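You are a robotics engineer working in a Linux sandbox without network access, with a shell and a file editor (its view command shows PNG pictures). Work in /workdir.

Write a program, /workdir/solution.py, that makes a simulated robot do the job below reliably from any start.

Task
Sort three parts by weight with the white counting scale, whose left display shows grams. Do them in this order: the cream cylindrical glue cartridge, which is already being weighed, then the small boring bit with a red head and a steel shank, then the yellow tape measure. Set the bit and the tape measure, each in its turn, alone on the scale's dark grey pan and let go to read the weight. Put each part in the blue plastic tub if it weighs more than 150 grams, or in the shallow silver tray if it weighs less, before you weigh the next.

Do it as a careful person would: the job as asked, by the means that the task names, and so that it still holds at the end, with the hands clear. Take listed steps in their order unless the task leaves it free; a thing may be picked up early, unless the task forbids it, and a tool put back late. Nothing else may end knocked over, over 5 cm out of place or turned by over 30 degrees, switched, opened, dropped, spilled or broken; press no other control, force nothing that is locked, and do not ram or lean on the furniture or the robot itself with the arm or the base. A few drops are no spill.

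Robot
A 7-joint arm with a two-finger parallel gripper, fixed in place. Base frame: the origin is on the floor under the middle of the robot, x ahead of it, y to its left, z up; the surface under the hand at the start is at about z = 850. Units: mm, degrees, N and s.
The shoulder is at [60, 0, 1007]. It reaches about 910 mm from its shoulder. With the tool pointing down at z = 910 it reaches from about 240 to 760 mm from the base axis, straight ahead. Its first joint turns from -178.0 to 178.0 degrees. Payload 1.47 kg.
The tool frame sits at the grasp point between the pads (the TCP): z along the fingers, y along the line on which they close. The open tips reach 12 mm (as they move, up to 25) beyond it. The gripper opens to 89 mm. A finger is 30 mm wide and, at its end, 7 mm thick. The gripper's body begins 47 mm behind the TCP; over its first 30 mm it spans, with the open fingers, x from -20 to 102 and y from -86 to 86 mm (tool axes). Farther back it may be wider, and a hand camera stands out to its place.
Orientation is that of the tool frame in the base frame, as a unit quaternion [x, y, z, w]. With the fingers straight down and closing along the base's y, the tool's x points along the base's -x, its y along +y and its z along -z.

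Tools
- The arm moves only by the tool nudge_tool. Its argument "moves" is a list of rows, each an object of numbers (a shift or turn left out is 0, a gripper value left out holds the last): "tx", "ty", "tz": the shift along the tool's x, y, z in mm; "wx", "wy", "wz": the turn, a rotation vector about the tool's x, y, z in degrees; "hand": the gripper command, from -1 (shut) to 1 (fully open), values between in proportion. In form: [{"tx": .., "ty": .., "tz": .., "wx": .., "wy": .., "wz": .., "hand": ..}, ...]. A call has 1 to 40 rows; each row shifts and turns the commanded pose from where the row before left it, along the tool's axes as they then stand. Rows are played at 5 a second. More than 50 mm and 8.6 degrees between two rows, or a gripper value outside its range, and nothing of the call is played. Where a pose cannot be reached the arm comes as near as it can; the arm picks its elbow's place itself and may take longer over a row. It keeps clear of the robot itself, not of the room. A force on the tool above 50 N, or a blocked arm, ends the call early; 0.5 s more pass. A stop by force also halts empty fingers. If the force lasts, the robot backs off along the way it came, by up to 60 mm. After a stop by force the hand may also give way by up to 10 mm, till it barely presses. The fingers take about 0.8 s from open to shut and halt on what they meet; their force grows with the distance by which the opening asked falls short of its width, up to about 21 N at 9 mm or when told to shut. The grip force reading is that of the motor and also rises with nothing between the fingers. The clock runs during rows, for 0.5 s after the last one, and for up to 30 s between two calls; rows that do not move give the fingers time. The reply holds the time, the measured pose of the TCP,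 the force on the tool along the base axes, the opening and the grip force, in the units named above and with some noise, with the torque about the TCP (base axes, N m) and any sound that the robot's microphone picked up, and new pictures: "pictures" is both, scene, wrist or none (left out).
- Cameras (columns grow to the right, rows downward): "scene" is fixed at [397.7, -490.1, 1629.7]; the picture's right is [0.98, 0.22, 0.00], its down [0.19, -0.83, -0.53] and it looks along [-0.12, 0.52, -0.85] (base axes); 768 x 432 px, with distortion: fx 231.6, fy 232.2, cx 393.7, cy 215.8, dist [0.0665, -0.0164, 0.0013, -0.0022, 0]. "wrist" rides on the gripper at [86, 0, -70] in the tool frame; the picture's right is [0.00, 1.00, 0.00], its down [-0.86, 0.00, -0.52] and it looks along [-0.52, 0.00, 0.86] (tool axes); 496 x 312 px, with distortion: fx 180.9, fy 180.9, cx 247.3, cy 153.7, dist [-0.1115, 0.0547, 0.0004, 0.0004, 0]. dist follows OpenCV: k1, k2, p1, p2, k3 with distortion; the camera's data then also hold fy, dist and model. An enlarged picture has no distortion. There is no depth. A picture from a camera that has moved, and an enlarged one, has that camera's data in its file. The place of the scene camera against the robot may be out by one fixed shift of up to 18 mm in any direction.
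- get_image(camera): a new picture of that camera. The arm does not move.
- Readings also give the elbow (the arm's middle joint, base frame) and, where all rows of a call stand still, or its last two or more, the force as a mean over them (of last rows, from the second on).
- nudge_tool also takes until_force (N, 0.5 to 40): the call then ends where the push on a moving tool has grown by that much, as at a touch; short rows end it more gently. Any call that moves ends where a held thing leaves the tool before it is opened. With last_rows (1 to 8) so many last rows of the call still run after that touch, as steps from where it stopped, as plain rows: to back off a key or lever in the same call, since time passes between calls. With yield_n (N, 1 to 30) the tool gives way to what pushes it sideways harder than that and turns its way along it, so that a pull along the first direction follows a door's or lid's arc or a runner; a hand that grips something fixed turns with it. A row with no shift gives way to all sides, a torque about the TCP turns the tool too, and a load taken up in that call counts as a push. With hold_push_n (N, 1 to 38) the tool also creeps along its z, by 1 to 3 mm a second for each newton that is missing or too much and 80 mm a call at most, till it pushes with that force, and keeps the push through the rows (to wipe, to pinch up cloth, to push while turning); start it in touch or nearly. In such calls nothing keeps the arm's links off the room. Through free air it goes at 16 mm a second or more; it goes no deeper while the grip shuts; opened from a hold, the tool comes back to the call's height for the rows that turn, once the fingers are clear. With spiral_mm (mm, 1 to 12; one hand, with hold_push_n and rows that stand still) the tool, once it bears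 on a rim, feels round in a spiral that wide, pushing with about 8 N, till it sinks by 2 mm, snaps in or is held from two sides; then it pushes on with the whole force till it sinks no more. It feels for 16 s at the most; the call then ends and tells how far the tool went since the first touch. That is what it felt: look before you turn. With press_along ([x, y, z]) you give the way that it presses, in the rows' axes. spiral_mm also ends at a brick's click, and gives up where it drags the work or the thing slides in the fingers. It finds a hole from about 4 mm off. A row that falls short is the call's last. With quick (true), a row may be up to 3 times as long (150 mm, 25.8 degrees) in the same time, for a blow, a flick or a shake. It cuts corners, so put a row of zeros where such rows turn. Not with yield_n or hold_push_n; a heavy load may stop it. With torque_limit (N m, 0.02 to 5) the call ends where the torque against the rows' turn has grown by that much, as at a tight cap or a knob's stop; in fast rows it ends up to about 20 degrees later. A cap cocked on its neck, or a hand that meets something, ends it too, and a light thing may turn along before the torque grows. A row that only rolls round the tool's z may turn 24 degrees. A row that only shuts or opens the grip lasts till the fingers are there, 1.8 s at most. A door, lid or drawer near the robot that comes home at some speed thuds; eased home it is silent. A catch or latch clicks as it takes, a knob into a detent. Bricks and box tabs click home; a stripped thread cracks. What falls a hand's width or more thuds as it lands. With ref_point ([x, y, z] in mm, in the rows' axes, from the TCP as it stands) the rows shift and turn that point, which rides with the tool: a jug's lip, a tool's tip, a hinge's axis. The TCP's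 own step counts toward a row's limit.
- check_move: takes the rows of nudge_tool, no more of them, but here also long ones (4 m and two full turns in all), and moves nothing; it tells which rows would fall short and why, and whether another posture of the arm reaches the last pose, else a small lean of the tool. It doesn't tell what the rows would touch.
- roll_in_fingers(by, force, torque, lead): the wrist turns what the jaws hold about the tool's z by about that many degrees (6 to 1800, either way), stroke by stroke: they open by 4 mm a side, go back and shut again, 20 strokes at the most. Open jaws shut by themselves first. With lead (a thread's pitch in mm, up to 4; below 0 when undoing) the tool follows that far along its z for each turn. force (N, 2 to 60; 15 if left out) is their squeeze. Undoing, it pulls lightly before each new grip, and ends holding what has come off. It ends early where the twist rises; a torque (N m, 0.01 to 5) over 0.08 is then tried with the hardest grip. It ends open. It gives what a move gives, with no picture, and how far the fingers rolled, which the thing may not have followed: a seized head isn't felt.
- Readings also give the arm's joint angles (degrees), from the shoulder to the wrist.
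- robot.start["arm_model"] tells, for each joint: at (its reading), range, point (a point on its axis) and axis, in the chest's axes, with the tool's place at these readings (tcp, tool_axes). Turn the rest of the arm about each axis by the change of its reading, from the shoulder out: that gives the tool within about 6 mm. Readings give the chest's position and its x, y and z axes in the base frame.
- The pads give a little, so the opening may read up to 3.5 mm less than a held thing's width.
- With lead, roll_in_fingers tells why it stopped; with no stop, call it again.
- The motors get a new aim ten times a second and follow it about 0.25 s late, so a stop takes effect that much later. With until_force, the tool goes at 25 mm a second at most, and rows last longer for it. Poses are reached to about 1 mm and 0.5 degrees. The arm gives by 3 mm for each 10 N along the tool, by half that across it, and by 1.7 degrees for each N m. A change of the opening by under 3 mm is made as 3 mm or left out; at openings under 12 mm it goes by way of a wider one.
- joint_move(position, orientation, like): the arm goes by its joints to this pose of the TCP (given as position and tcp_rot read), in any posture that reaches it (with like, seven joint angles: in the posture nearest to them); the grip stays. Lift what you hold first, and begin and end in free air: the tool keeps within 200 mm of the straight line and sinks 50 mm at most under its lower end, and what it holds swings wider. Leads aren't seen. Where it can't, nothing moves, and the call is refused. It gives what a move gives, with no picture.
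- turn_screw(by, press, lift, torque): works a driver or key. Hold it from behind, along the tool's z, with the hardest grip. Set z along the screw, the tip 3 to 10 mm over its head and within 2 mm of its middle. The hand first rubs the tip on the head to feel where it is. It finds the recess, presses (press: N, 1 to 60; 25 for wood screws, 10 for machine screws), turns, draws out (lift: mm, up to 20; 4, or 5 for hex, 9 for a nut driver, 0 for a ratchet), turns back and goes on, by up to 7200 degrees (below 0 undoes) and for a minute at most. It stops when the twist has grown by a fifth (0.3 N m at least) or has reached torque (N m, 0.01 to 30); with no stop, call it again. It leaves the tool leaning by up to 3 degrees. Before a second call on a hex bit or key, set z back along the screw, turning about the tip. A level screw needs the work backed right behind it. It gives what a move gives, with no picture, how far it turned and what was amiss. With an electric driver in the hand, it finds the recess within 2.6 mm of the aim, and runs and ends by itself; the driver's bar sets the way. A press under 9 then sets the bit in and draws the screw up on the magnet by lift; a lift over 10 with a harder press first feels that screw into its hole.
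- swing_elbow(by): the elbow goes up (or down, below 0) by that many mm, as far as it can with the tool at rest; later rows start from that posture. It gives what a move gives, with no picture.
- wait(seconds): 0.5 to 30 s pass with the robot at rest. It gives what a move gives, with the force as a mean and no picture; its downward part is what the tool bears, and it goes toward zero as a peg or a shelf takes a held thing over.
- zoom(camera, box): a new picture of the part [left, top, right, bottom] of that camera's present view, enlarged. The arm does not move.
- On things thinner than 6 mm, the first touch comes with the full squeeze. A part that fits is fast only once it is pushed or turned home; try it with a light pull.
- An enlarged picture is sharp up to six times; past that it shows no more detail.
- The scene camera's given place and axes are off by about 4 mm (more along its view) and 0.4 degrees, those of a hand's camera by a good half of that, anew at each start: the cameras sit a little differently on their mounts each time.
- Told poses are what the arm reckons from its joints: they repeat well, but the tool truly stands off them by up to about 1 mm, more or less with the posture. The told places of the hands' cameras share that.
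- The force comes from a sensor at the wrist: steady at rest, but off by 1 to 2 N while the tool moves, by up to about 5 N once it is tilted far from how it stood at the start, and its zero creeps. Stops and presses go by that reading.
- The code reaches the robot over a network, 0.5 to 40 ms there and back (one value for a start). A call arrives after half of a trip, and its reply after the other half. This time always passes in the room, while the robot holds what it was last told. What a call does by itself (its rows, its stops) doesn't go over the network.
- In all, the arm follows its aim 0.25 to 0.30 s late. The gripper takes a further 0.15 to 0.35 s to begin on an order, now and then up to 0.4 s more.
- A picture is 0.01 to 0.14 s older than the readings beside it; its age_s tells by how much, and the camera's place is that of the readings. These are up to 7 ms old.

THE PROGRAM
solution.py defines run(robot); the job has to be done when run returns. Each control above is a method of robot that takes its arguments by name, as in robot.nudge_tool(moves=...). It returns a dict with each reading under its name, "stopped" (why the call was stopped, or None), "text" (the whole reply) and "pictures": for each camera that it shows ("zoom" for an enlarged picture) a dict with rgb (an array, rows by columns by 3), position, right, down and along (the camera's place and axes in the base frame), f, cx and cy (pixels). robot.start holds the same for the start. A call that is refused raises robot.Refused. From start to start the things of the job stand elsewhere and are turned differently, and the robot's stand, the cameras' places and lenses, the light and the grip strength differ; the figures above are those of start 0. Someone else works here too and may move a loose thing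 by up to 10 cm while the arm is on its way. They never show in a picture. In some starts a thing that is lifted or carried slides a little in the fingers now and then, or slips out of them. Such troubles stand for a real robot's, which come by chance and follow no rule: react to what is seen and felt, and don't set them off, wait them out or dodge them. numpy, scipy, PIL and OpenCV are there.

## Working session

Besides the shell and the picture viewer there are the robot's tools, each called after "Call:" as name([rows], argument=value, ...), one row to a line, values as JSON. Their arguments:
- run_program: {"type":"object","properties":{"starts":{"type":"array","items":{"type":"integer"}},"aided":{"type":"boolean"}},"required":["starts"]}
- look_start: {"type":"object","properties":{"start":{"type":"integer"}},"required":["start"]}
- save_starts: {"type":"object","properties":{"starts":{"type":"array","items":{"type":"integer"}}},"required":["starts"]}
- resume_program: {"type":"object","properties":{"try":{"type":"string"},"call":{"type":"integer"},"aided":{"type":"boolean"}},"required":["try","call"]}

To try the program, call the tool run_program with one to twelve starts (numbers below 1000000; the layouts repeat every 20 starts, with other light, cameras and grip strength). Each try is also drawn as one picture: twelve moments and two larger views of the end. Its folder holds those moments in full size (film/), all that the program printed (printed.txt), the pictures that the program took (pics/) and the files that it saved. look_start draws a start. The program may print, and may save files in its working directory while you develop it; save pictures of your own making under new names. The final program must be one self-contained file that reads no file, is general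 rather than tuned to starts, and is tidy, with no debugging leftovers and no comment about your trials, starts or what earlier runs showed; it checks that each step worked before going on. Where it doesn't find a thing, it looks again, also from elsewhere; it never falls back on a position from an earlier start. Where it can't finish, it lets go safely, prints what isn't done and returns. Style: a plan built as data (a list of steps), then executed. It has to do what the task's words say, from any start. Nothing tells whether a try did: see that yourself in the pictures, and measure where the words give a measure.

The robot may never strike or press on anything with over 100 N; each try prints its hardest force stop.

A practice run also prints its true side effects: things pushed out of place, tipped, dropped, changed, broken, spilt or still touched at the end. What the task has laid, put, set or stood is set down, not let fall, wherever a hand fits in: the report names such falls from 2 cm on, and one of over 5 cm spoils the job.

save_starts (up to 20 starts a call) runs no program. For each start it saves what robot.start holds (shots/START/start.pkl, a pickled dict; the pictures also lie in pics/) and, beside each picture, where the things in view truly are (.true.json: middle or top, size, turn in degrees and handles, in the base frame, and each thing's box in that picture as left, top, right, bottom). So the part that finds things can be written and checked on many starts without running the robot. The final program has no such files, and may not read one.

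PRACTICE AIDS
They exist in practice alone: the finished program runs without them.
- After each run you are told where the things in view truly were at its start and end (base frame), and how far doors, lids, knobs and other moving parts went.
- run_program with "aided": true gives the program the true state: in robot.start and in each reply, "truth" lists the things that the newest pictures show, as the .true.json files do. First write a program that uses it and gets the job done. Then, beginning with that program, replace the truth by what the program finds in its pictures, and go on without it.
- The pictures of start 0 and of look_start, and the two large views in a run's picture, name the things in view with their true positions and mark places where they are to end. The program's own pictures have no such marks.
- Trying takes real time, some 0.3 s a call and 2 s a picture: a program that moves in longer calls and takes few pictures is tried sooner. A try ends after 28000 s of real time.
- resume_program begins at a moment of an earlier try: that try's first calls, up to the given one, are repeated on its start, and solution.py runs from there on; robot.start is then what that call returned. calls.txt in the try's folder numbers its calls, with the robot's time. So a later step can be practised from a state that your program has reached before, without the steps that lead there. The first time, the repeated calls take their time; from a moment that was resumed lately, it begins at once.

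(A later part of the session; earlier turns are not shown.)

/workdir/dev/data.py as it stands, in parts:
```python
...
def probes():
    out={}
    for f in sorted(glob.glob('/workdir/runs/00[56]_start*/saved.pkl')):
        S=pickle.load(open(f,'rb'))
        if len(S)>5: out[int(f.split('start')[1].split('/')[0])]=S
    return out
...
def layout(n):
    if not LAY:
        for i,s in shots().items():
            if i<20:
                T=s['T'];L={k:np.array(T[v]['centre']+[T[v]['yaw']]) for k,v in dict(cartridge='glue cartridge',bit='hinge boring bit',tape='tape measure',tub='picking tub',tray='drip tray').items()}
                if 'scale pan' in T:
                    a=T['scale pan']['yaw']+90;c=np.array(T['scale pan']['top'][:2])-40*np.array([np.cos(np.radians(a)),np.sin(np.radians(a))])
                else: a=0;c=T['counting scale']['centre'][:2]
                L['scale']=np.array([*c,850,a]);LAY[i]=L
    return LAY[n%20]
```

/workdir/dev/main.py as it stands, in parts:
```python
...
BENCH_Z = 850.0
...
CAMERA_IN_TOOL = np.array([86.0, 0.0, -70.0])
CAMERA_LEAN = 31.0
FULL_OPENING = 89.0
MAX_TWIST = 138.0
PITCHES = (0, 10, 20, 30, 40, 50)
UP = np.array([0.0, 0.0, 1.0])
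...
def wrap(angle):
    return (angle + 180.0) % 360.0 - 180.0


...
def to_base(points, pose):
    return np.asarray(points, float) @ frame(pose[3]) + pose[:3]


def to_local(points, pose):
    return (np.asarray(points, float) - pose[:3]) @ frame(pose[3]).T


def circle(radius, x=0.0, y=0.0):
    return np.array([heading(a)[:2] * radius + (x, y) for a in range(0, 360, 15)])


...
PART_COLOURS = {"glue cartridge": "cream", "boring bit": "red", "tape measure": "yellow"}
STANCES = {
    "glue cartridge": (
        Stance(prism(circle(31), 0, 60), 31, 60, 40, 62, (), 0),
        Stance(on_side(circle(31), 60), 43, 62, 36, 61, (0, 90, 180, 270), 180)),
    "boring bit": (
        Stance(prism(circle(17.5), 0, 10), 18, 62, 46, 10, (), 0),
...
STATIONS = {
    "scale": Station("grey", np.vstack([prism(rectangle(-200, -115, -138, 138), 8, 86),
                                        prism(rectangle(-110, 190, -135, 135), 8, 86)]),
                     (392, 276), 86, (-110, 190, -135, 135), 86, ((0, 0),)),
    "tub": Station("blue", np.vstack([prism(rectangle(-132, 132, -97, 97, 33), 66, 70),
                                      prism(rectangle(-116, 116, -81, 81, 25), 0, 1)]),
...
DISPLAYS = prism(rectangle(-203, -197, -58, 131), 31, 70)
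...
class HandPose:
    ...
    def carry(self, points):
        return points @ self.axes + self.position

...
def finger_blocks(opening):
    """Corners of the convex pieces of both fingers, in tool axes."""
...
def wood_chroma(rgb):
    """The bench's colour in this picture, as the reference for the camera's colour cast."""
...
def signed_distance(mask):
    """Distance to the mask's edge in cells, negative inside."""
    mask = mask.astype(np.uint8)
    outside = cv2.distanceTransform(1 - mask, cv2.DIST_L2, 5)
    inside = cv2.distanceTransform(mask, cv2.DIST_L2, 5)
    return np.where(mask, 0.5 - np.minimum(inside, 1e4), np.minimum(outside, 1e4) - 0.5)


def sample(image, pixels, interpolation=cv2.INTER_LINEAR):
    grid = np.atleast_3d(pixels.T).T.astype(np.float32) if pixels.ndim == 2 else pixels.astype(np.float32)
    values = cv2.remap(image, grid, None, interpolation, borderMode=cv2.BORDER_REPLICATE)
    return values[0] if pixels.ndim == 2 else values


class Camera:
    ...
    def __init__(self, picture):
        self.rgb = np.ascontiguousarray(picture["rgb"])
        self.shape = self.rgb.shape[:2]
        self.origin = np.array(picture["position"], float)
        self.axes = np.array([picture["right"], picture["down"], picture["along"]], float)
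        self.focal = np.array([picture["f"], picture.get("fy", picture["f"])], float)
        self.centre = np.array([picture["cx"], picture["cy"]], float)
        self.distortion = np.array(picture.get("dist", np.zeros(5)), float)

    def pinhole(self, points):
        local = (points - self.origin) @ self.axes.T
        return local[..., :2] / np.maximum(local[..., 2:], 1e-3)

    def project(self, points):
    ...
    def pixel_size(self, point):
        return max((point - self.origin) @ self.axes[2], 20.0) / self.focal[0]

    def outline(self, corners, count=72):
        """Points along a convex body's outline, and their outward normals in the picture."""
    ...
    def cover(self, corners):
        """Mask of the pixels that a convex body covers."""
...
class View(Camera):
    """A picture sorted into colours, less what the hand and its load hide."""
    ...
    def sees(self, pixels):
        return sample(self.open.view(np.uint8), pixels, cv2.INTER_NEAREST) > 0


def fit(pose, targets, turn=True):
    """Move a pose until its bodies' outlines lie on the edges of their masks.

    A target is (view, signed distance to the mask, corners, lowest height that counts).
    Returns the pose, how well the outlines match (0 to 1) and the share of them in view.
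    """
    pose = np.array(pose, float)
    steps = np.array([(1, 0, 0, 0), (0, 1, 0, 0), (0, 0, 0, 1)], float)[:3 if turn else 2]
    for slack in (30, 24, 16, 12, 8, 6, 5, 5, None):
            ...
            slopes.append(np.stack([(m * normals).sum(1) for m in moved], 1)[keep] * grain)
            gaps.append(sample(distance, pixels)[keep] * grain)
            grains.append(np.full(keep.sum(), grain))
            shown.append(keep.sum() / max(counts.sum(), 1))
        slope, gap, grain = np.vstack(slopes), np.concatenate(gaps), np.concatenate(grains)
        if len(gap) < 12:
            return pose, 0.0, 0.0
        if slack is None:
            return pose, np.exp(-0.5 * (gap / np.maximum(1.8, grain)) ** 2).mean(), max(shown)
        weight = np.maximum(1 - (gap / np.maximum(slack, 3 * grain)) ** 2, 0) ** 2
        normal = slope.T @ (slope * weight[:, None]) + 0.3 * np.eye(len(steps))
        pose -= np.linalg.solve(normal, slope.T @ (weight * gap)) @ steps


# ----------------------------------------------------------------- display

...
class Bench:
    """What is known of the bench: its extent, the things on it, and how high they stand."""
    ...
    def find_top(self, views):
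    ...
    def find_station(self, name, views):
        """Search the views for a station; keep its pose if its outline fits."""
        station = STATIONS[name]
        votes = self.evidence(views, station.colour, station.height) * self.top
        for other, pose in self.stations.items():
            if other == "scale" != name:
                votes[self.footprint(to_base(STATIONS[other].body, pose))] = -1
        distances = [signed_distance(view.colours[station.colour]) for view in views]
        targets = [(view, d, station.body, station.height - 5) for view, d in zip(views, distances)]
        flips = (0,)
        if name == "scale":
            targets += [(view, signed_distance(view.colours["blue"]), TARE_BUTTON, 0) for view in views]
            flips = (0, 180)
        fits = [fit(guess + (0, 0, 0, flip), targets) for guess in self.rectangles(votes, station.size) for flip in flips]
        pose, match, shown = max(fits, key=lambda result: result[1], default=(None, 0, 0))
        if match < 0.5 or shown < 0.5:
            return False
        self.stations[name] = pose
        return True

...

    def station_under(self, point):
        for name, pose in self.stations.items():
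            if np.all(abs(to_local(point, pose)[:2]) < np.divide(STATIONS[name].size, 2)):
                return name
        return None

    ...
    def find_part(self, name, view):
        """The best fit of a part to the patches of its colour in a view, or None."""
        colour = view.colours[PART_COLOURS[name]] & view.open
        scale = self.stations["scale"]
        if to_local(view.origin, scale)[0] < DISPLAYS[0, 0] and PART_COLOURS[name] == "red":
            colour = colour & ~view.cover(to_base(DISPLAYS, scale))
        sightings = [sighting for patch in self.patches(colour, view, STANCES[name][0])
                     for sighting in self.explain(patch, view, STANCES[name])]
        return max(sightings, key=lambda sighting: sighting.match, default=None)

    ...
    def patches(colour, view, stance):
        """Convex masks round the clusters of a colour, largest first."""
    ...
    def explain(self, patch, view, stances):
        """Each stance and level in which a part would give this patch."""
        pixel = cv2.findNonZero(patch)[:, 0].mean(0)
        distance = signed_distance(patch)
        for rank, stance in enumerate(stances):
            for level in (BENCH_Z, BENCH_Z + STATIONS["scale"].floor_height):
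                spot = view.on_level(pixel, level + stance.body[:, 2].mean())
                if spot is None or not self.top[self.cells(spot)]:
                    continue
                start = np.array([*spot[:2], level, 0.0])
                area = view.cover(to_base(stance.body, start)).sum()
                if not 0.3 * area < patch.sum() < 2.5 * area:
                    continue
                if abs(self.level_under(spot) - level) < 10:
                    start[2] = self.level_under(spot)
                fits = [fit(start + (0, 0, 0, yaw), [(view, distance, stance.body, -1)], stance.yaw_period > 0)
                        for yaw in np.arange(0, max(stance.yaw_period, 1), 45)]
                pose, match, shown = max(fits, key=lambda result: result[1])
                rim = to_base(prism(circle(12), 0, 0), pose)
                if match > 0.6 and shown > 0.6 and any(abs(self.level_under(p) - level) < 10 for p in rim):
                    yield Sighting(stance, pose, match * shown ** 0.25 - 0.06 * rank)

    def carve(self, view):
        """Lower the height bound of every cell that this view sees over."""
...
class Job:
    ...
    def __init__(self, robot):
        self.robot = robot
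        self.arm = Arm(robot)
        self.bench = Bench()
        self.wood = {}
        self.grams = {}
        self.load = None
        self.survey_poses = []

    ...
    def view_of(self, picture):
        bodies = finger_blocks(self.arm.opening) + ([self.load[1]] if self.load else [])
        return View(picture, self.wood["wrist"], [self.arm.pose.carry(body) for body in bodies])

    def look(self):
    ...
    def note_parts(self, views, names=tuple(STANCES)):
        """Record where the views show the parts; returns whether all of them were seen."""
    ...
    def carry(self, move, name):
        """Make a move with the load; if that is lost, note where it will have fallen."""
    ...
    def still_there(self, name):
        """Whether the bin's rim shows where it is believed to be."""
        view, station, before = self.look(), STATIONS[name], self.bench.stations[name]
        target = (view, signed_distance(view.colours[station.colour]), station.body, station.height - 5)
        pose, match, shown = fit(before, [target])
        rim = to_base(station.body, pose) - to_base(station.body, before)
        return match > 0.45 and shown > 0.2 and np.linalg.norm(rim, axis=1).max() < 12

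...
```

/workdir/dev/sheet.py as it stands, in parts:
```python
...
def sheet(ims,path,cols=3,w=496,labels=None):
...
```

```bash
cd /workdir/dev; python - <<'E'
s=open('main.py').read()
s=s.replace('def fit(pose, targets, turn=True):','def fit(pose, targets, tolerance, turn=True):')
s=s.replace('np.exp(-0.5 * (gap / np.maximum(1.8, grain)) ** 2).mean()','np.exp(-0.5 * (gap / (tolerance * np.maximum(grain, 1.8))) ** 2).mean()')
s=s.replace('fit(guess + (0, 0, 0, flip), targets) for','fit(guess + (0, 0, 0, flip), targets, 2) for')
s=s.replace('[(view, distance, stance.body, -1)], stance.yaw_period > 0)','[(view, distance, stance.body, -1)], 1, stance.yaw_period > 0)')
s=s.replace('fit(before, [target])','fit(before, [target], 2)')
open('main.py','w').write(s)
E
cat > t_st.py <<'E'
import time,numpy as np,main as M,cv2,sys
from data import *;from sheet import *
from scipy.spatial.transform import Rotation
np.set_printoptions(precision=1,suppress=True,linewidth=200)
def view(p,wood):
    R=Rotation.from_quat(p['rot']);return M.View(p,wood,[R.apply(b)+p['tcp'] for b in M.finger_blocks(p['width'])])
f0=M.fit;log=[]
def f1(*a):
    r=f0(*a);log.append(r);return r
M.fit=f1
for n,S in probes().items():
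    L=layout(n);wood=M.wood_chroma(S['start_wrist']['rgb']);B=M.Bench()
    vs=[view(p,wood) for k,p in S.items() if 'scene' not in k and 'near' not in k]
    B.find_top(vs);out=[]
    for s in M.STATIONS:
        log.clear();ok=B.find_station(s,vs);per=360 if s=='scale' else 180
        good=[r for r in log if np.linalg.norm(r[0][:2]-L[s][:2])<15 and abs((r[0][3]-L[s][3]+per/2)%per-per/2)<5]
        bad=[r[1] for r in log if not any(r is g for g in good)]
        out.append(f"{s} {ok and np.r_[B.stations[s][:2]-L[s][:2],(B.stations[s][3]-L[s][3]+per/2)%per-per/2]} {max([g[1] for g in good],default=0):.2f}/{max(bad,default=0):.2f}")
    print(n,*out)
E
python t_st.py
```

```text
21 scale [-4.4 -0.9 -1.3] 0.67/0.34 tub [-2.   5.2  0.6] 0.78/0.40 tray [0.7 8.2 0.9] 0.74/0.48
22 scale [-1.4 -2.1 -1. ] 0.73/0.38 tub [2.4 1.2 0.6] 0.88/0.38 tray [2.  1.5 0.7] 0.84/0.51
23 scale [-2.1  1.4 -0.7] 0.66/0.24 tub [1.2 4.3 0.3] 0.85/0.46 tray [ 2.9  4.2 -0.3] 0.92/0.40
25 scale [-2.4 -1.7 -0.1] 0.77/0.36 tub [0.6 0.5 0.1] 0.89/0.41 tray [ 2.2 -0.1  0.9] 0.93/0.40
29 scale [-1.3 -1.8 -1.1] 0.81/0.37 tub [ 0.8  1.  -0.3] 0.89/0.56 tray [0.1 2.5 0.1] 0.95/0.29
33 scale [-2.   3.5  0.9] 0.76/0.39 tub [-0.7  1.1 -0.6] 0.92/0.39 tray [-1.2  2.9 -0.2] 0.88/0.70
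35 scale [ 0.8  3.7 -0.1] 0.66/0.28 tub [4.1 2.3 0.4] 0.82/0.48 tray [ 6.7  0.6 -0.4] 0.88/0.32
32 scale [0.1 2.1 0.1] 0.55/0.18 tub [-0.1 -1.8 -0.4] 0.66/0.34 tray [-0.7 -0.7  0.1] 0.90/0.36
37 scale [-1.2 -1.6 -0.6] 0.75/0.27 tub [1.3 0.2 0. ] 0.94/0.00 tray [2.1 0.4 0.3] 0.97/0.41
```

```bash
cd /workdir/dev; python t_per.py
```

```text
21 scale [-4.4 -0.9 -1.3] tub [-2.   5.2  0.6] tray [0.7 8.2 0.9] 3.0
    | carf 0 [-1.9  2.9] 0.91 | carn NONE | bitf 0 [-5.8  1.8] 0.93 | bitn 0 [-5.4  1.7] 0.88 | tapf NONE | tapn 0 [3.8 3.3] 0.80 y315
22 scale [-1.4 -2.1 -1. ] tub [2.4 1.2 0.6] tray [2.  1.5 0.7] 2.6
    | carf 0 [2.4 0.1] 0.89 | carn NONE | bitf 0 [1.8 1.4] 0.85 | bitn 0 [2.4 1.3] 0.86 | tapf NONE | tapn 0 [ 4.3 -1.1] 0.82 y315
23 scale [-2.1  1.4 -0.7] tub [1.2 4.3 0.3] tray [ 2.9  4.2 -0.3] 2.7
    | carf 0 [-0.1  3.9] 0.82 | carn 0 [0.7 2.4] 0.74 | bitf 0 [-2.8  4.2] 0.65 | bitn 0 [-3.1  3.8] 0.85 | tapf NONE | tapn 0 [1.7 1.7] 0.80 y320
25 scale [-2.4 -1.7 -0.1] tub [0.6 0.5 0.1] tray [ 2.2 -0.1  0.9] 2.5
    | carf 0 [-1.  -1.5] 0.98 | carn 0 [-2.4 -0.6] 0.66 | bitf 0 [-1.4 -0.9] 0.86 | bitn 0 [-2.1 -1.9] 0.83 | tapf NONE | tapn 0 [-2.   0.7] 0.74 y320
29 scale [-1.3 -1.8 -1.1] tub [ 0.8  1.  -0.3] tray [0.1 2.5 0.1] 3.6
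    | carf 0 [0.6 1.4] 0.93 | carn NONE | bitf 0 [-0.2  1.6] 0.85 | bitn 0 [-0.3  1.3] 0.84 | tapf NONE | tapn 0 [-0.8  1.4] 0.70 y306
33 scale [-2.   3.5  0.9] tub [-0.7  1.1 -0.6] tray [-1.2  2.9 -0.2] 3.3
    | carf 0 [1.6 0.9] 0.91 | carn 0 [ 3.4 -0.2] 0.99 | bitf 0 [1.8 1. ] 0.82 | bitn 0 [1.7 0.7] 0.86 | tapf NONE | tapn 0 [ 3.1 -1.2] 0.73 y319
35 scale [ 0.8  3.7 -0.1] tub [4.1 2.3 0.4] tray [ 6.7  0.6 -0.4] 2.9
    | carf 0 [3.9 2.3] 0.98 | carn NONE | bitf 0 [-2.5  5.6] 0.90 | bitn 0 [-2.2  5.2] 0.89 | tapf NONE | tapn 0 [ 5.4 -1.9] 0.83 y318
32 scale [0.1 2.1 0.1] tub [-0.1 -1.8 -0.4] tray [-0.7 -0.7  0.1] 2.8
    | carf 0 [ 2.7 -3.5] 0.89 | carn NONE | bitf 0 [ 3.7 -2.1] 0.80 | bitn 0 [ 4.  -1.6] 0.85 | tapf NONE | tapn 0 [-1.5 -5.4] 0.93 y318
37 scale [-1.2 -1.6 -0.6] tub [1.3 0.2 0. ] tray [2.1 0.4 0.3] 3.0
    | carf 0 [1.2 0.2] 0.96 | carn 0 [1.  0.7] 0.61 | bitf 0 [0.6 1.1] 0.92 | bitn 0 [0.2 1. ] 0.88 | tapf NONE | tapn 0 [ 2.3 -3.2] 0.85 y319
```

View /tmp/a.png

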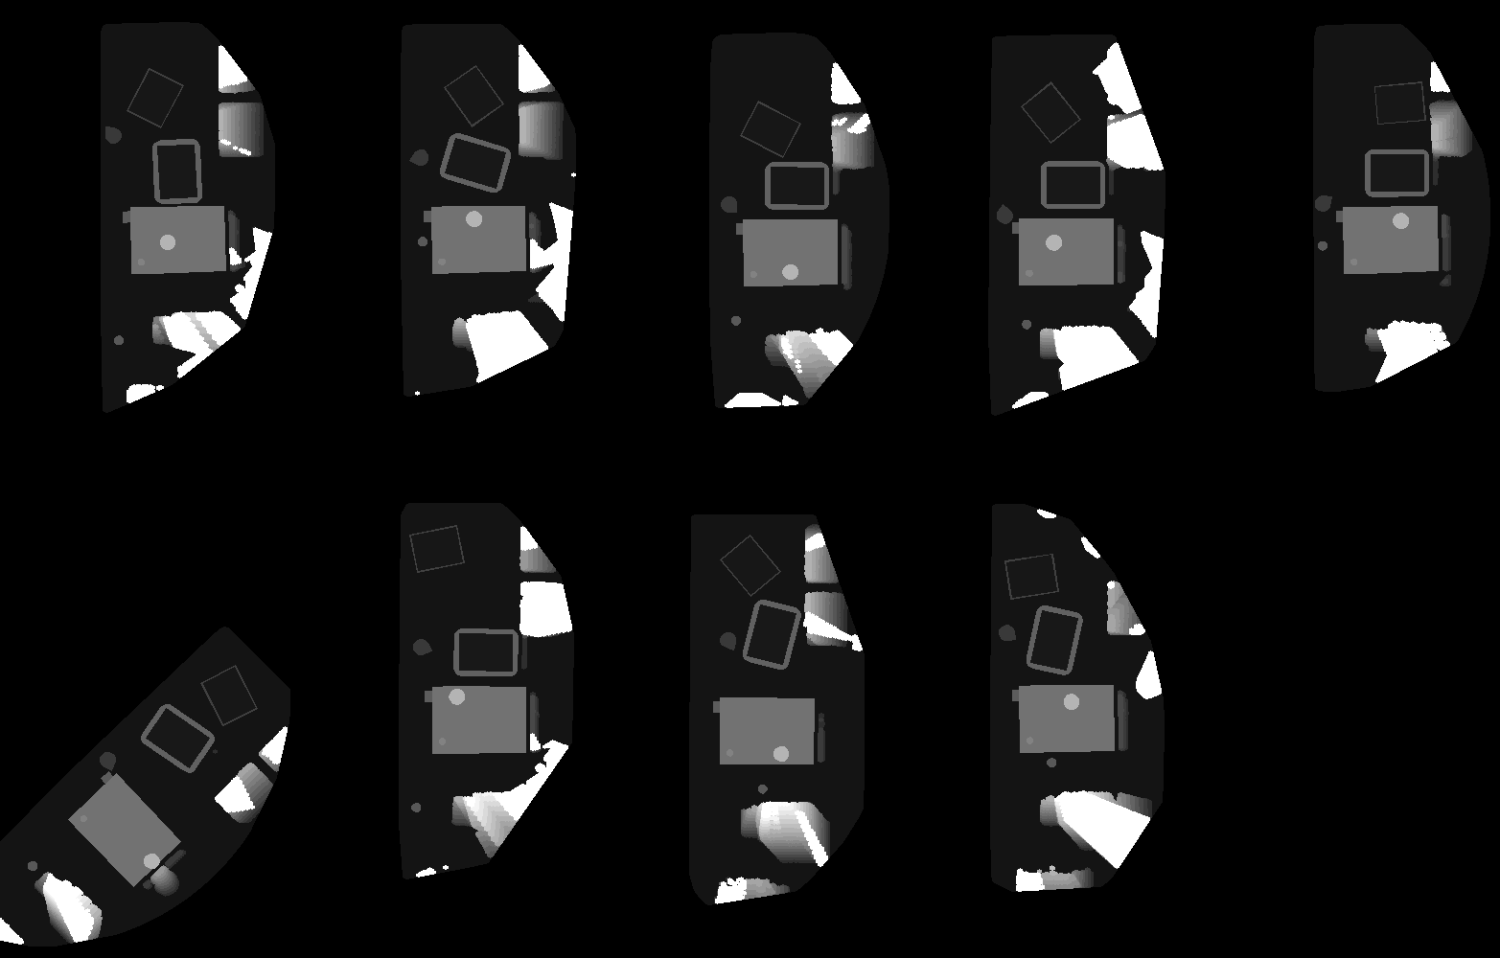

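```bash
cd /workdir/dev; cat > t_dbg2.py <<'E'
import time,numpy as np,main as M,cv2,sys
from data import *;from sheet import *
from scipy.spatial.transform import Rotation
np.set_printoptions(precision=1,suppress=True,linewidth=200)
def view(p,wood):
    R=Rotation.from_quat(p['rot']);return M.View(p,wood,[R.apply(b)+p['tcp'] for b in M.finger_blocks(p['width'])])
P=probes();ims=[]
for n in (21,29,35,32):
  S=P[n];L=layout(n);wood=M.wood_chroma(S['start_wrist']['rgb'])
  for name,kk in (('tape measure','_far'),('tape measure','_near'),('glue cartridge','_near')):
    p=S[name+kk];v=view(p,wood);tr=p['truth'][name];st=M.STANCES[name][0];col=v.colours[M.PART_COLOURS[name]]&v.open
    tp=np.array([*tr['centre'][:2],850 if 'tape' in name else 936,tr['yaw']-42])
    im=v.rgb.copy();im[col]=im[col]*0.6+(0,100,0);im[~v.open]//=2
    im=cv2.resize(im,None,fx=4,fy=4)
    for patch in M.Bench.patches(col,v,st):
        r=M.fit(tp,[(v,M.signed_distance(patch),st.body,-1)],1,st.yaw_period>0)
        if r[1]>0.05:
            print(n,name,kk,r[0]-tp,r[1:],patch.sum(),v.cover(M.to_base(st.body,tp)).sum())
            for q in v.project(v.outline(M.to_base(st.body,r[0]))[0]):cv2.circle(im,tuple((q*4+1.5).astype(int)),2,(255,0,0),-1)
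    c=(v.project(tp[:3]+(0,0,30))*4).astype(int);h=250 if 'near' in kk else 120
    ims.append(np.pad(im,((300,300),(300,300),(0,0)))[c[1]+300-h:c[1]+300+h,c[0]+300-h:c[0]+300+h])
sheet(ims,'/tmp/a.png',cols=6,w=300)
E
python t_dbg2.py
```

```text
21 tape measure _far [ 3.7  4.2  0.  -3.6] (np.float64(0.42246730287444134), np.float64(1.0)) 1320 1184
21 tape measure _near [ 3.8  3.3  0.  -2.6] (np.float64(0.7984259784446734), np.float64(1.0)) 2730 2665
21 glue cartridge _near [-5.4  4.4  0.   0. ] (np.float64(0.5475006587007702), np.float64(1.0)) 4701 5599
29 tape measure _far [-0.6  1.6  0.  -4.8] (np.float64(0.521458837480505), np.float64(1.0)) 1281 1186
29 tape measure _near [ -0.8   1.2   0.  -10.5] (np.float64(0.704313409655115), np.float64(1.0)) 2767 2613
29 glue cartridge _near [2.1 1.8 0.  0. ] (np.float64(0.5702370475656111), np.float64(1.0)) 3594 4475
35 tape measure _far [ 2.9 -2.1  0.  -1.8] (np.float64(0.368995307945083), np.float64(1.0)) 1326 1177
35 tape measure _near [ 5.3 -1.8  0.  -0.6] (np.float64(0.8234680483709336), np.float64(1.0)) 2764 2657
35 glue cartridge _near [5.5 3.2 0.  0. ] (np.float64(0.5311527375373059), np.float64(1.0)) 4248 5453
32 tape measure _far [-2.9 -5.4  0.  -4.1] (np.float64(0.42846357409825064), np.float64(1.0)) 1310 1181
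32 tape measure _near [-1.5 -5.4  0.   0.1] (np.float64(0.9306537656111433), np.float64(1.0)) 2643 2659
32 glue cartridge _near [ 5.4 -1.6  0.   0. ] (np.float64(0.5925235040646647), np.float64(1.0)) 3852 4512
```

View /tmp/a.png

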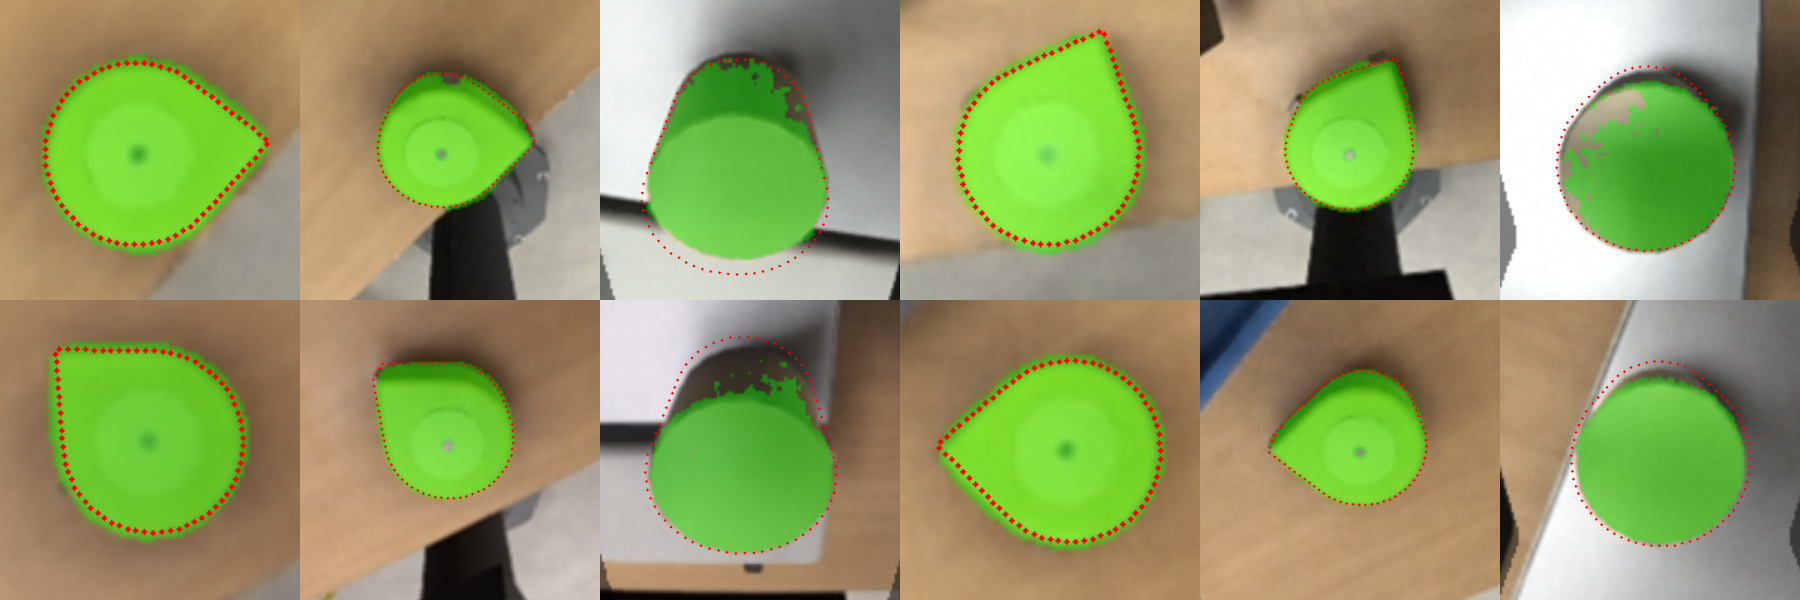

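```bash
cd /workdir/dev; python - <<'E'
from data import *
P=probes()
for k,v in P[21]['glue cartridge_near']['truth'].items(): print(k,{a:b for a,b in v.items() if a not in('name',)})
print(P[21]['tape measure_near']['truth']['tape measure'],P[21]['hinge boring bit_near']['truth']['hinge boring bit'])
E
```

```text
glue cartridge {'centre': [599.0, 107.0, 966.0], 'size': [62.0, 62.0, 60.0], 'yaw': 4.0, 'tilt': 0, 'foot_top_z': [936.0, 996.0]}
picking tub {'centre': [640.0, -190.0, 885.0], 'size': [260.0, 190.0, 70.0], 'yaw': 87.0, 'tilt': 0, 'foot_top_z': [850.0, 920.0]}
hinge boring bit {'centre': [400.0, 518.0, 881.0], 'size': [35.0, 35.0, 62.0], 'yaw': -43.0, 'tilt': 0, 'foot_top_z': [850.0, 912.0]}
scale pan {'centre': [690.0, 100.0, 930.0], 'moves': 'slides', 'axis': [0.0, 0.0, -1.0], 'now': 0.2, 'shut_open': [-2.0, 8.0]}
drip tray {'centre': [545.0, -500.0, 870.0], 'size': [200.0, 160.0, 40.0], 'yaw': -63.0, 'tilt': 0, 'foot_top_z': [850.0, 890.0]}
tape measure {'centre': [368.0, -339.0, 867.0], 'size': [68.0, 66.0, 34.0], 'yaw': -87.0, 'tilt': 0, 'foot_top_z': [850.0, 884.0]}
piece weight dial {'centre': [438.0, 0.0, 895.0], 'handles': [[430.0, 0.0, 895.0]], 'moves': 'turns', 'axis': [1.0, 0.0, 0.0], 'pivot': [450.0, 0.0, 895.0], 'now': -0.0, 'shut_open': [-60.0, 60.0]}
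tare button {'centre': [490.0, 190.0, 944.0], 'handles': [[490.0, 190.0, 950.0]], 'moves': 'slides', 'axis': [0.0, 0.0, -1.0], 'now': -0.0, 'shut_open': [0.0, 4.0]}
counting scale {'centre': [650.0, 100.0, 894.0], 'size': [280.0, 400.0, 88.0], 'yaw': -90.0, 'tilt': 0, 'foot_top_z': [850.0, 938.0]}
print button {'centre': [604.0, 415.0, 931.0], 'handles': [[598.0, 415.0, 931.0]], 'moves': 'slides', 'axis': [1.0, 0.0, 0.0], 'now': -0.0, 'shut_open': [0.0, 4.0]}
label printer {'centre': [680.0, 470.0, 901.0], 'size': [160.0, 300.0, 103.0], 'yaw': -90.0, 'tilt': 0, 'foot_top_z': [850.0, 953.0]}
printer lid {'centre': [719.0, 470.0, 966.0], 'handles': [[600.0, 470.0, 967.0]], 'moves': 'turns', 'axis': [0.0, 1.0, 0.0], 'pivot': [830.0, 470.0, 954.0], 'now': -0.0, 'shut_open': [0.0, 95.0]}
gauge plunger {'centre': [550.0, 800.0, 1075.0], 'handles': [[550.0, 800.0, 1135.0]], 'moves': 'slides', 'axis': [0.0, 0.0, -1.0], 'now': -0.0, 'shut_open': [0.0, 45.0]}
label roll {'centre': [750.0, 470.0, 899.0], 'size': [80.0, 80.0, 80.0], 'yaw': -90.0, 'tilt': 0, 'foot_top_z': [859.0, 939.0]}
thickness gauge {'centre': [580.0, 800.0, 981.0], 'size': [200.0, 300.0, 263.0], 'yaw': -90.0, 'tilt': 0, 'foot_top_z': [850.0, 1113.0]}
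power cord {'centre': [973.0, 90.0, 941.0], 'corners': [[854.0, 100.0, 869.0], [1023.0, 88.0, 902.0], [1024.0, 92.0, 923.0], [854.0, 100.0, 869.0]], 'top_z': 1114.0}
{'name': 'tape measure', 'centre': [368.0, -339.0, 867.0], 'size': [68.0, 66.0, 34.0], 'yaw': -87.0, 'tilt': 0, 'foot_top_z': [850.0, 884.0]} {'name': 'hinge boring bit', 'centre': [400.0, 518.0, 881.0], 'size': [35.0, 35.0, 62.0], 'yaw': -43.0, 'tilt': 0, 'foot_top_z': [850.0, 912.0]}
```

```bash
cd /workdir/dev; python - <<'E'
s=open('main.py').read()
s=s.replace('''from scipy.spatial.transform import Rotation
''','''from scipy.ndimage import map_coordinates
from scipy.optimize import least_squares
from scipy.spatial.transform import Rotation
''')
s=s.replace('''        self.origin = np.array(picture["position"], float)
        self.axes = np.array([picture["right"], picture["down"], picture["along"]], float)
''','''        self.told = np.array(picture["position"], float), np.array([picture[k] for k in ("right", "down", "along")], float)
        self.origin, self.axes = self.told
''')
s=s.replace('''    def pinhole(self, points):''','''    def remount(self, correction):
        """Correct the told place by a shift and a turn in the camera's own axes."""
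        origin, axes = self.told
        self.origin = origin + correction[:3] @ axes
        self.axes = Rotation.from_rotvec(correction[3:], degrees=True).as_matrix().T @ axes
        return self

    def pinhole(self, points):''')
s=s.replace('''    def station_under(self, point):''','''    def calibrate(self, views):
        """Refine the stations together with the camera's mount; returns the mount's correction."""
        rims = []
        for index, (name, pose) in enumerate(self.stations.items()):
            station = STATIONS[name]
            for view in views:
                points = view.outline(to_base(station.body, pose))[0]
                points = points[view.sees(view.project(points)) & (points[:, 2] > BENCH_Z + station.height - 5)]
                rims.append((index, view, to_local(points, pose), signed_distance(view.colours[station.colour])))
        starts = np.array(list(self.stations.values()))

        def unpack(x):
            x, y, yaw, bleed = x[6:].reshape(4, -1)
            return starts + np.stack([x, y, 0 * x, yaw], 1), bleed

        def gaps(x):
            poses, bleed = unpack(x)
            for view in views:
                view.remount(x[:6])
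            pixels = [view.project(to_base(rim, poses[index])) for index, view, rim, _ in rims]
            misses = [map_coordinates(distance, p.T[::-1], float, 1, "nearest") + bleed[index]
                      for p, (index, _, _, distance) in zip(pixels, rims)]
            return np.concatenate([np.arcsinh(np.concatenate(misses)) / PRIOR, x[:6] / MOUNT_PLAY])

        best = least_squares(gaps, np.zeros(6 + 4 * len(starts)), loss="soft_l1", x_scale="jac", max_nfev=15).x
        self.stations = dict(zip(self.stations, unpack(best)[0]))
        for view in views:
            view.remount(best[:6])
        return best[:6]

    def station_under(self, point):''')
s=s.replace('''CAMERA_LEAN = 31.0
''','''CAMERA_LEAN = 31.0
MOUNT_PLAY = np.array([2.5, 2.5, 3.5, 0.25, 0.25, 0.25])
PRIOR = 1.5
''')
s=s.replace('np.arcsinh(np.concatenate(misses)) / PRIOR','np.tanh(np.concatenate(misses) / 2) * 2 / PRIOR')
open('main.py','w').write(s)
E
cat > t_cal2.py <<'E'
import time,numpy as np,main as M,cv2,sys
from data import *;from sheet import *
from scipy.spatial.transform import Rotation
np.set_printoptions(precision=1,suppress=True,linewidth=200)
def view(p,wood):
    R=Rotation.from_quat(p['rot']);return M.View(p,wood,[R.apply(b)+p['tcp'] for b in M.finger_blocks(p['width'])])
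E=[]
for n,S in probes().items():
    L=layout(n);wood=M.wood_chroma(S['start_wrist']['rgb']);B=M.Bench()
    vs=[view(p,wood) for k,p in S.items() if 'survey' in k and 'scene' not in k or k=='start_wrist']
    B.find_top(vs);out=[]
    if not all(B.find_station(s,vs) for s in M.STATIONS):print(n,'missing');continue
    t=time.time();c=B.calibrate(vs)
    for s in M.STATIONS:
        per=360 if s=='scale' else 180
        out.append(f"{s} {np.r_[B.stations[s][:2]-L[s][:2],(B.stations[s][3]-L[s][3]+per/2)%per-per/2]}")
    for k in('_far','_near'):
        p=S['hinge boring bit'+k];r=B.find_part('boring bit',view(p,wood).remount(c));e=r.pose[:2]-p['truth']['hinge boring bit']['centre'][:2];out.append(e);E.append(e)
    print(n,c[:3],(c[3:]*10),*out,round(time.time()-t,1))
print(np.sqrt((np.array(E)**2).sum(1).mean()))
E
python t_cal2.py
```

```text
21 [ 5.2  3.4 -3.2] [ 1.8  0.9 -0.4] scale [-5.8 -2.8 -0.1] tub [-3.1  0.  -0.4] tray [-2.8 -0.3 -0.5] [-2.  -2.8] [-2.  -3.1] 0.5
22 [ 2.3  4.5 -0.7] [ 1.3 -0.7  2. ] scale [-5.7 -1.1  0. ] tub [-0.7 -0.1  0.3] tray [-1.   1.4  0.4] [-1.  -1.6] [-0.8 -1.9] 0.6
23 [1.7 1.2 0. ] [-1.5  3.2  1.5] scale [-15.3 -19.6  -7.9] tub [-2.5  1.3 -0. ] tray [-1.8  0.6 -0.6] [-1.5  0.1] [-2.2  0.2] 0.6
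25 [ 1.4 -1.2  0.9] [-0.4 -1.4  2.6] scale [-1.8 -1.9  0.2] tub [0.8 0.2 0. ] tray [ 1.8 -1.   0.5] [-0.3 -0.8] [-0.9 -1.8] 0.5
29 missing
33 missing
35 [ 2.6  5.3 -2. ] [-1.1  0.1  0.6] scale [-5.3  0.8  0.1] tub [-0.8  2.3  0.1] tray [-0.   1.3 -0.2] [-3.5 -0.5] [-3.2 -0.9] 0.3
32 [-0.8  1.2 -6.9] [-1.  -5.2  1.5] scale [-1.3  1.2 -0.1] tub [ 0.8  0.6 -0.1] tray [-0.   1.7 -0.1] [-0.4 -0.2] [ 0.3 -0.4] 0.3
37 [ 2.1  2.2 -0.6] [ 0.3 -1.2 -1.6] scale [-2.  -0.3  0.1] tub [ 0.5  0.3 -0.1] tray [1.1 0.3 0.2] [-0.4 -1. ] [-0.8 -1.3] 0.6
2.2760092942863754
```

```bash
cd /workdir/dev; python - <<'E'
s=open('main.py').read()
a=s.index('def fit(pose');b=s.index('# ----------------------------------------------------------------- display')
s=s[:a]+'''def fit(pose, targets, tolerance, turn=True):
    """Move a pose until its bodies' outlines lie on the edges of their masks.

    A target is (view, signed distance to the mask, corners, lowest height that counts).
    Blur makes a mask a little too large or too small, so that is fitted as well.
    Returns the pose, how well the outlines match (0 to 1) and the share of them in view.
    """
    pose, bleed = np.array(pose, float), 0.0
    steps = np.array([(1, 0, 0, 0), (0, 1, 0, 0), (0, 0, 0, 1)], float)[:3 if turn else 2]
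    for slack in (30, 24, 16, 12, 8, 6, 5, 5, None):
        slopes, gaps, shown = [], [], []
        for view, distance, corners, lowest in targets:
            points, normals = view.outline(to_base(corners, pose))
            local, pixels = to_local(points, pose), view.project(points)
            counts = local[:, 2] >= lowest
            keep = counts & view.sees(pixels)
            moved = [((view.project(to_base(local, pose + step)) - pixels) * normals).sum(1) for step in steps]
            grain = view.pixel_size(points.mean(0))
            slopes.append(np.stack([*moved, np.ones(len(points))], 1)[keep] * grain)
            gaps.append((sample(distance, pixels)[keep] + bleed) * grain)
            shown.append(keep.sum() / max(counts.sum(), 1))
        slope, gap = np.vstack(slopes), np.concatenate(gaps)
        grain = slope[:, -1]
        if len(gap) < 12:
            return pose, 0.0, 0.0
        if slack is None:
            return pose, np.exp(-0.5 * (gap / (tolerance * np.maximum(grain, 1.8))) ** 2).mean(), max(shown)
        weight = np.maximum(1 - (gap / np.maximum(slack, 3 * grain)) ** 2, 0) ** 2
        normal = slope.T @ (slope * weight[:, None]) + 0.3 * np.eye(slope.shape[1])
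        normal[-1, -1] *= 2
        change = -np.linalg.solve(normal, slope.T @ (weight * gap))
        pose, bleed = pose + change[:-1] @ steps, np.clip(bleed + change[-1], -1.0, 1.7)


'''+s[b:]
s=s.replace('''        colour = view.colours[PART_COLOURS[name]] & view.open
        scale = self.stations["scale"]
        if to_local(view.origin, scale)[0] < DISPLAYS[0, 0] and PART_COLOURS[name] == "red":
            colour = colour & ~view.cover(to_base(DISPLAYS, scale))
        sightings = [sighting for patch in self.patches(colour, view, STANCES[name][0])
''','''        colour, scale = view.colours[PART_COLOURS[name]], self.stations["scale"]
        if PART_COLOURS[name] == "red" and to_local(view.origin, scale)[0] < DISPLAYS[0, 0]:
            colour = colour & ~view.cover(to_base(DISPLAYS, scale))
        if PART_COLOURS[name] == "cream":
            # In the shade cream looks like wood, but no wood shows in front of a station.
            covers = [view.cover(to_base(STATIONS[n].body * (0.93, 0.93, 1), p)) for n, p in self.stations.items()]
            colour = colour | (view.colours["wood"] & np.any(covers, axis=0))
        sightings = [sighting for patch in self.patches(colour & view.open, view, STANCES[name][0])
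''')
s=s.replace('PRIOR = 1.5\n','').replace('np.tanh(np.concatenate(misses) / 2) * 2 / PRIOR, x[:6] / MOUNT_PLAY]','np.tanh(np.concatenate(misses) / 2), x[:6] / MOUNT_PLAY, bleed]')
s=s.replace('''        self.wood = {}
''','''        self.wood = {}
        self.mount = np.zeros(6)
''')
s=s.replace('''        for view in views:
            self.bench.carve(view)
        self.note_parts(views)''','''        self.mount = self.bench.calibrate(views)
        for view in views:
            self.bench.carve(view)
        self.note_parts(views)''')
s=s.replace('''[self.arm.pose.carry(body) for body in bodies])
''','''[self.arm.pose.carry(body) for body in bodies]).remount(self.mount)
''')
open('main.py','w').write(s)
E
python t_per.py | grep '|'
cat > wrap.py <<'E'


# ---- dev wrapper
import pickle as _pk, time as _tm, traceback as _tb
_run0 = run
_LOG = open("log.txt", "w"); _REC = []
def _log(*a):
    print(*a, file=_LOG, flush=True)
def _f(v):
    return np.array2string(np.asarray(v, float), precision=1, suppress_small=True, max_line_width=200)
class _Robot:
    def __init__(s, r):
        s._r = r; s.start = r.start; s.Refused = r.Refused; s.n = 0; s._keep("start", {}, r.start)
    def _keep(s, name, kw, rep):
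        _REC.append(dict(n=s.n, name=name, kw=kw, rep=rep))
    def __getattr__(s, name):
        fn = getattr(s._r, name)
        def call(**kw):
            s.n += 1
            try: rep = fn(**kw)
            except Exception as e:
                _log(f"   #{s.n} {name} RAISED {e}"); raise
            s._keep(name, kw, rep)
            if "position" in rep and name not in ("get_image", "zoom"):
                _log(f"   #{s.n} {name} rows={len(kw.get('moves', []))} uf={kw.get('until_force')} t={rep.get('time')} p={_f(rep['position'])} w={rep.get('grip_width')} F={_f(rep.get('mean force', rep.get('wrist_force')))} j={np.round(rep.get('joint angles', [0])).astype(int).tolist()} {rep.get('stopped') or ''} {rep.get('sound') or ''}")
            else: _log(f"   #{s.n} {name}")
            return rep
        return call
def _trace(cls, name, show=lambda self, a, r: ""):
    f0 = getattr(cls, name)
    def f(self, *a, **k):
        _log(f"> {name} " + " ".join(str(x) for x in a if isinstance(x, (str, int))))
        r = f0(self, *a, **k)
        m = show(self, a, r)
        if m: _log(f"< {name} {m}")
        return r
    setattr(cls, name, f)
def _parts(self, a, r):
    return str(r) + " " + "; ".join(f"{n[:4]} s{STANCES[n].index(p.stance)} {_f(p.pose)} m{p.match:.2f}" for n, p in self.bench.parts.items() if len(a) < 2 or n in a[1])
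for _n in ("weigh", "sort", "confirm", "finish", "recover", "locate", "search", "inspect", "pick", "place", "refind", "lower"):
    _trace(Job, _n)
_trace(Job, "note_parts", _parts)
_trace(Job, "read_scale", lambda s, a, r: str(r))
_trace(Job, "still_there", lambda s, a, r: str(r))
_trace(Job, "survey", lambda s, a, r: f"mount {_f(s.mount)} " + " ".join(f"{n} {_f(p)}" for n, p in s.bench.stations.items()))
_trace(Job, "grips", lambda s, a, r: " ".join(f"p{p}:c{o[0]:.1f},tw{o[1].twist:.0f}" for p, o in r.items()))
_trace(Job, "placements", lambda s, a, r: " ".join(f"p{p}:c{o[0]:.1f},tw{o[1].twist:.0f},{_f(o[1].position)}" for p, o in r.items()))
_print0 = print
def print(*a, **k):
    _print0(*a, **k)
    if "file" not in k: _log("PRINT", *a)
def run(robot):
    r = _Robot(robot); t = _tm.process_time()
    try: _run0(r)
    except BaseException:
        _log(_tb.format_exc()); raise
    finally:
        _log("cpu", round(_tm.process_time() - t, 1)); _pk.dump(_REC, open("rec.pkl", "wb"))
E
cat > mk.sh <<'E'
#!/bin/sh
cd /workdir && cat dev/main.py dev/wrap.py > solution.py && python -c "import ast;ast.parse(open('solution.py').read())"
E
chmod +x mk.sh; ./mk.sh
```

```text
    | carf 0 [-1.9  2.8] 0.99 | carn 0 [-1.   4.5] 0.87 | bitf 0 [-5.8  1.8] 0.97 | bitn 0 [-5.3  1.8] 0.95 | tapf 0 [3.1 3.9] 0.94 y316 | tapn 0 [3.6 3.2] 0.90 y316
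    | carf 0 [ 2.4 -0. ] 0.98 | carn 1 [ 3.7 -1.5] 0.52 | bitf 0 [1.8 1.5] 0.91 | bitn 0 [2.6 1.4] 0.94 | tapf 0 [3.3 0.4] 0.95 y317 | tapn 0 [ 4.2 -0.9] 0.92 y316
    | carf 0 [-0.   3.9] 0.97 | carn 0 [0.4 2.4] 0.88 | bitf 0 [-2.8  4. ] 0.87 | bitn 0 [-2.9  3.9] 0.90 | tapf 0 [1.  2.9] 0.95 y318 | tapn 0 [1.6 1.7] 0.92 y320
    | carf 0 [-1.  -1.5] 0.98 | carn 0 [-2.3 -0.6] 0.94 | bitf 0 [-1.4 -0.9] 0.86 | bitn 0 [-1.7 -1.6] 0.86 | tapf 0 [-2.1  0.2] 0.95 y317 | tapn 0 [-2.   0.5] 0.91 y319
    | carf 0 [0.6 1.4] 0.97 | carn 0 [0.3 0.4] 0.81 | bitf 0 [-0.1  1.5] 0.90 | bitn 0 [0.2 1.4] 0.87 | tapf 0 [-0.7  1.4] 0.93 y315 | tapn 0 [-0.8  0.8] 0.91 y310
    | carf 0 [1.7 0.3] 0.94 | carn 0 [ 3.5 -0.6] 0.98 | bitf 0 [1.8 0.9] 0.87 | bitn 0 [1.6 0.7] 0.87 | tapf 0 [ 1.4 -1.5] 0.94 y318 | tapn 0 [ 2.9 -1. ] 0.90 y319
    | carf 0 [3.8 2.3] 0.97 | carn 0 [3.6 2.9] 0.78 | bitf 0 [-2.5  5.6] 0.95 | bitn 0 [-2.1  5.3] 0.92 | tapf 0 [ 3.6 -1.4] 0.95 y317 | tapn 0 [ 5.4 -1.8] 0.91 y318
    | carf 0 [ 2.7 -3.6] 0.94 | carn 0 [ 4.6 -2.1] 0.86 | bitf 0 [ 3.3 -2.4] 0.89 | bitn 0 [ 4.  -1.5] 0.89 | tapf 0 [-2.5 -4.5] 0.95 y317 | tapn 0 [-1.5 -5.4] 0.95 y318
    | carf 0 [1.3 0.1] 0.98 | carn 0 [2.4 0.3] 0.95 | bitf 0 [0.6 1.1] 0.95 | bitn 0 [0.3 1.1] 0.92 | tapf 0 [ 1.5 -2.1] 0.95 y318 | tapn 0 [ 2.3 -3.1] 0.97 y320
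```

Call:
run_program(starts=[0], aided=true)

```text
start 0: the program ran to its end; ended at 262 s after 170 calls; force stops 0; side effects: none; picture: runs/007_start0/film.png
truly, at the start (base frame, mm): glue cartridge middle [548.0, 31.0, 966.0], turned -31.0 degrees; picking tub middle [620.0, -230.0, 885.0], turned -180.0 degrees; hinge boring bit middle [592.0, 295.0, 881.0], turned -16.0 degrees; scale pan top [640.0, 50.0, 936.0], turned -90.0 degrees; drip tray middle [512.0, -503.0, 870.0], turned -46.0 degrees; tape measure middle [348.0, -255.0, 867.0], turned 153.0 degrees; tare button middle [440.0, 140.0, 944.0], slid to -0.0 (shut 0.0, open 4.0); print button middle [554.0, 365.0, 931.0], slid to -0.0 (shut 0.0, open 4.0)
truly, at the end (base frame, mm): glue cartridge middle [653.0, -231.0, 884.0], turned -86.0 degrees; picking tub middle [620.0, -230.0, 885.0], turned -180.0 degrees; hinge boring bit middle [592.0, 295.0, 881.0], turned -16.0 degrees; scale pan top [640.0, 50.0, 936.0], turned -90.0 degrees; drip tray middle [512.0, -503.0, 870.0], turned -46.0 degrees; tape measure middle [348.0, -255.0, 867.0], turned 153.0 degrees; tare button middle [440.0, 140.0, 944.0], slid to -0.0 (shut 0.0, open 4.0); print button middle [560.0, 372.0, 931.0], slid to -0.0 (shut 0.0, open 4.0); scale pan middle [640.0, 50.0, 930.0], slid to -0.0 (shut -2.0, open 8.0); counting scale middle [600.0, 50.0, 894.0], turned -90.0 degrees; printer lid middle [675.0, 427.0, 967.0], turned to 0.5 degrees (shut 0.0, open 95.0); piece weight dial middle [388.0, -50.0, 895.0], turned to -0.0 degrees (shut -60.0, open 60.0); label printer middle [636.0, 427.0, 901.0], turned -90.0 degrees
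truly, parts that move: tare button slides from 0 (shut) to 4 (open) mm: -0 at the start, -0 to -0 on the way, -0 at the end; print button slides from 0 (shut) to 4 (open) mm: -0 at the start, -0 to -0 on the way, -0 at the end; piece weight dial turns from -60 (shut) to 60 (open) degrees: -0 at the start, -0 to -0 on the way, -0 at the end; scale pan slides from -2 (shut) to 8 (open) mm: 0.2 at the start, -0 to 0.2 on the way, -0 at the end; printer lid turns from 0 (shut) to 95 (open) degrees: -0 at the start, -0 to 1 on the way, 0.5 at the end
glue cartridge: 197 g, for the tub
trying again: stopped in row 6: the held thing left the tool; the commanded pose is now the measured one
trying again: stopped in row 7: the held thing left the tool; the commanded pose is now the measured one
trying again: the fingers met something on the way down
trying again: the fingers met something on the way down
trying again: the fingers met something on the way down
trying again: the fingers met something on the way down
trying again: the fingers met something on the way down
trying again: the fingers met something on the way down
trying again: the fingers met something on the way down
trying again: the fingers met something on the way down
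stopped: too many failed attempts
not done: weigh boring bit, sort boring bit, weigh tape measure, sort tape measure, confirm
```

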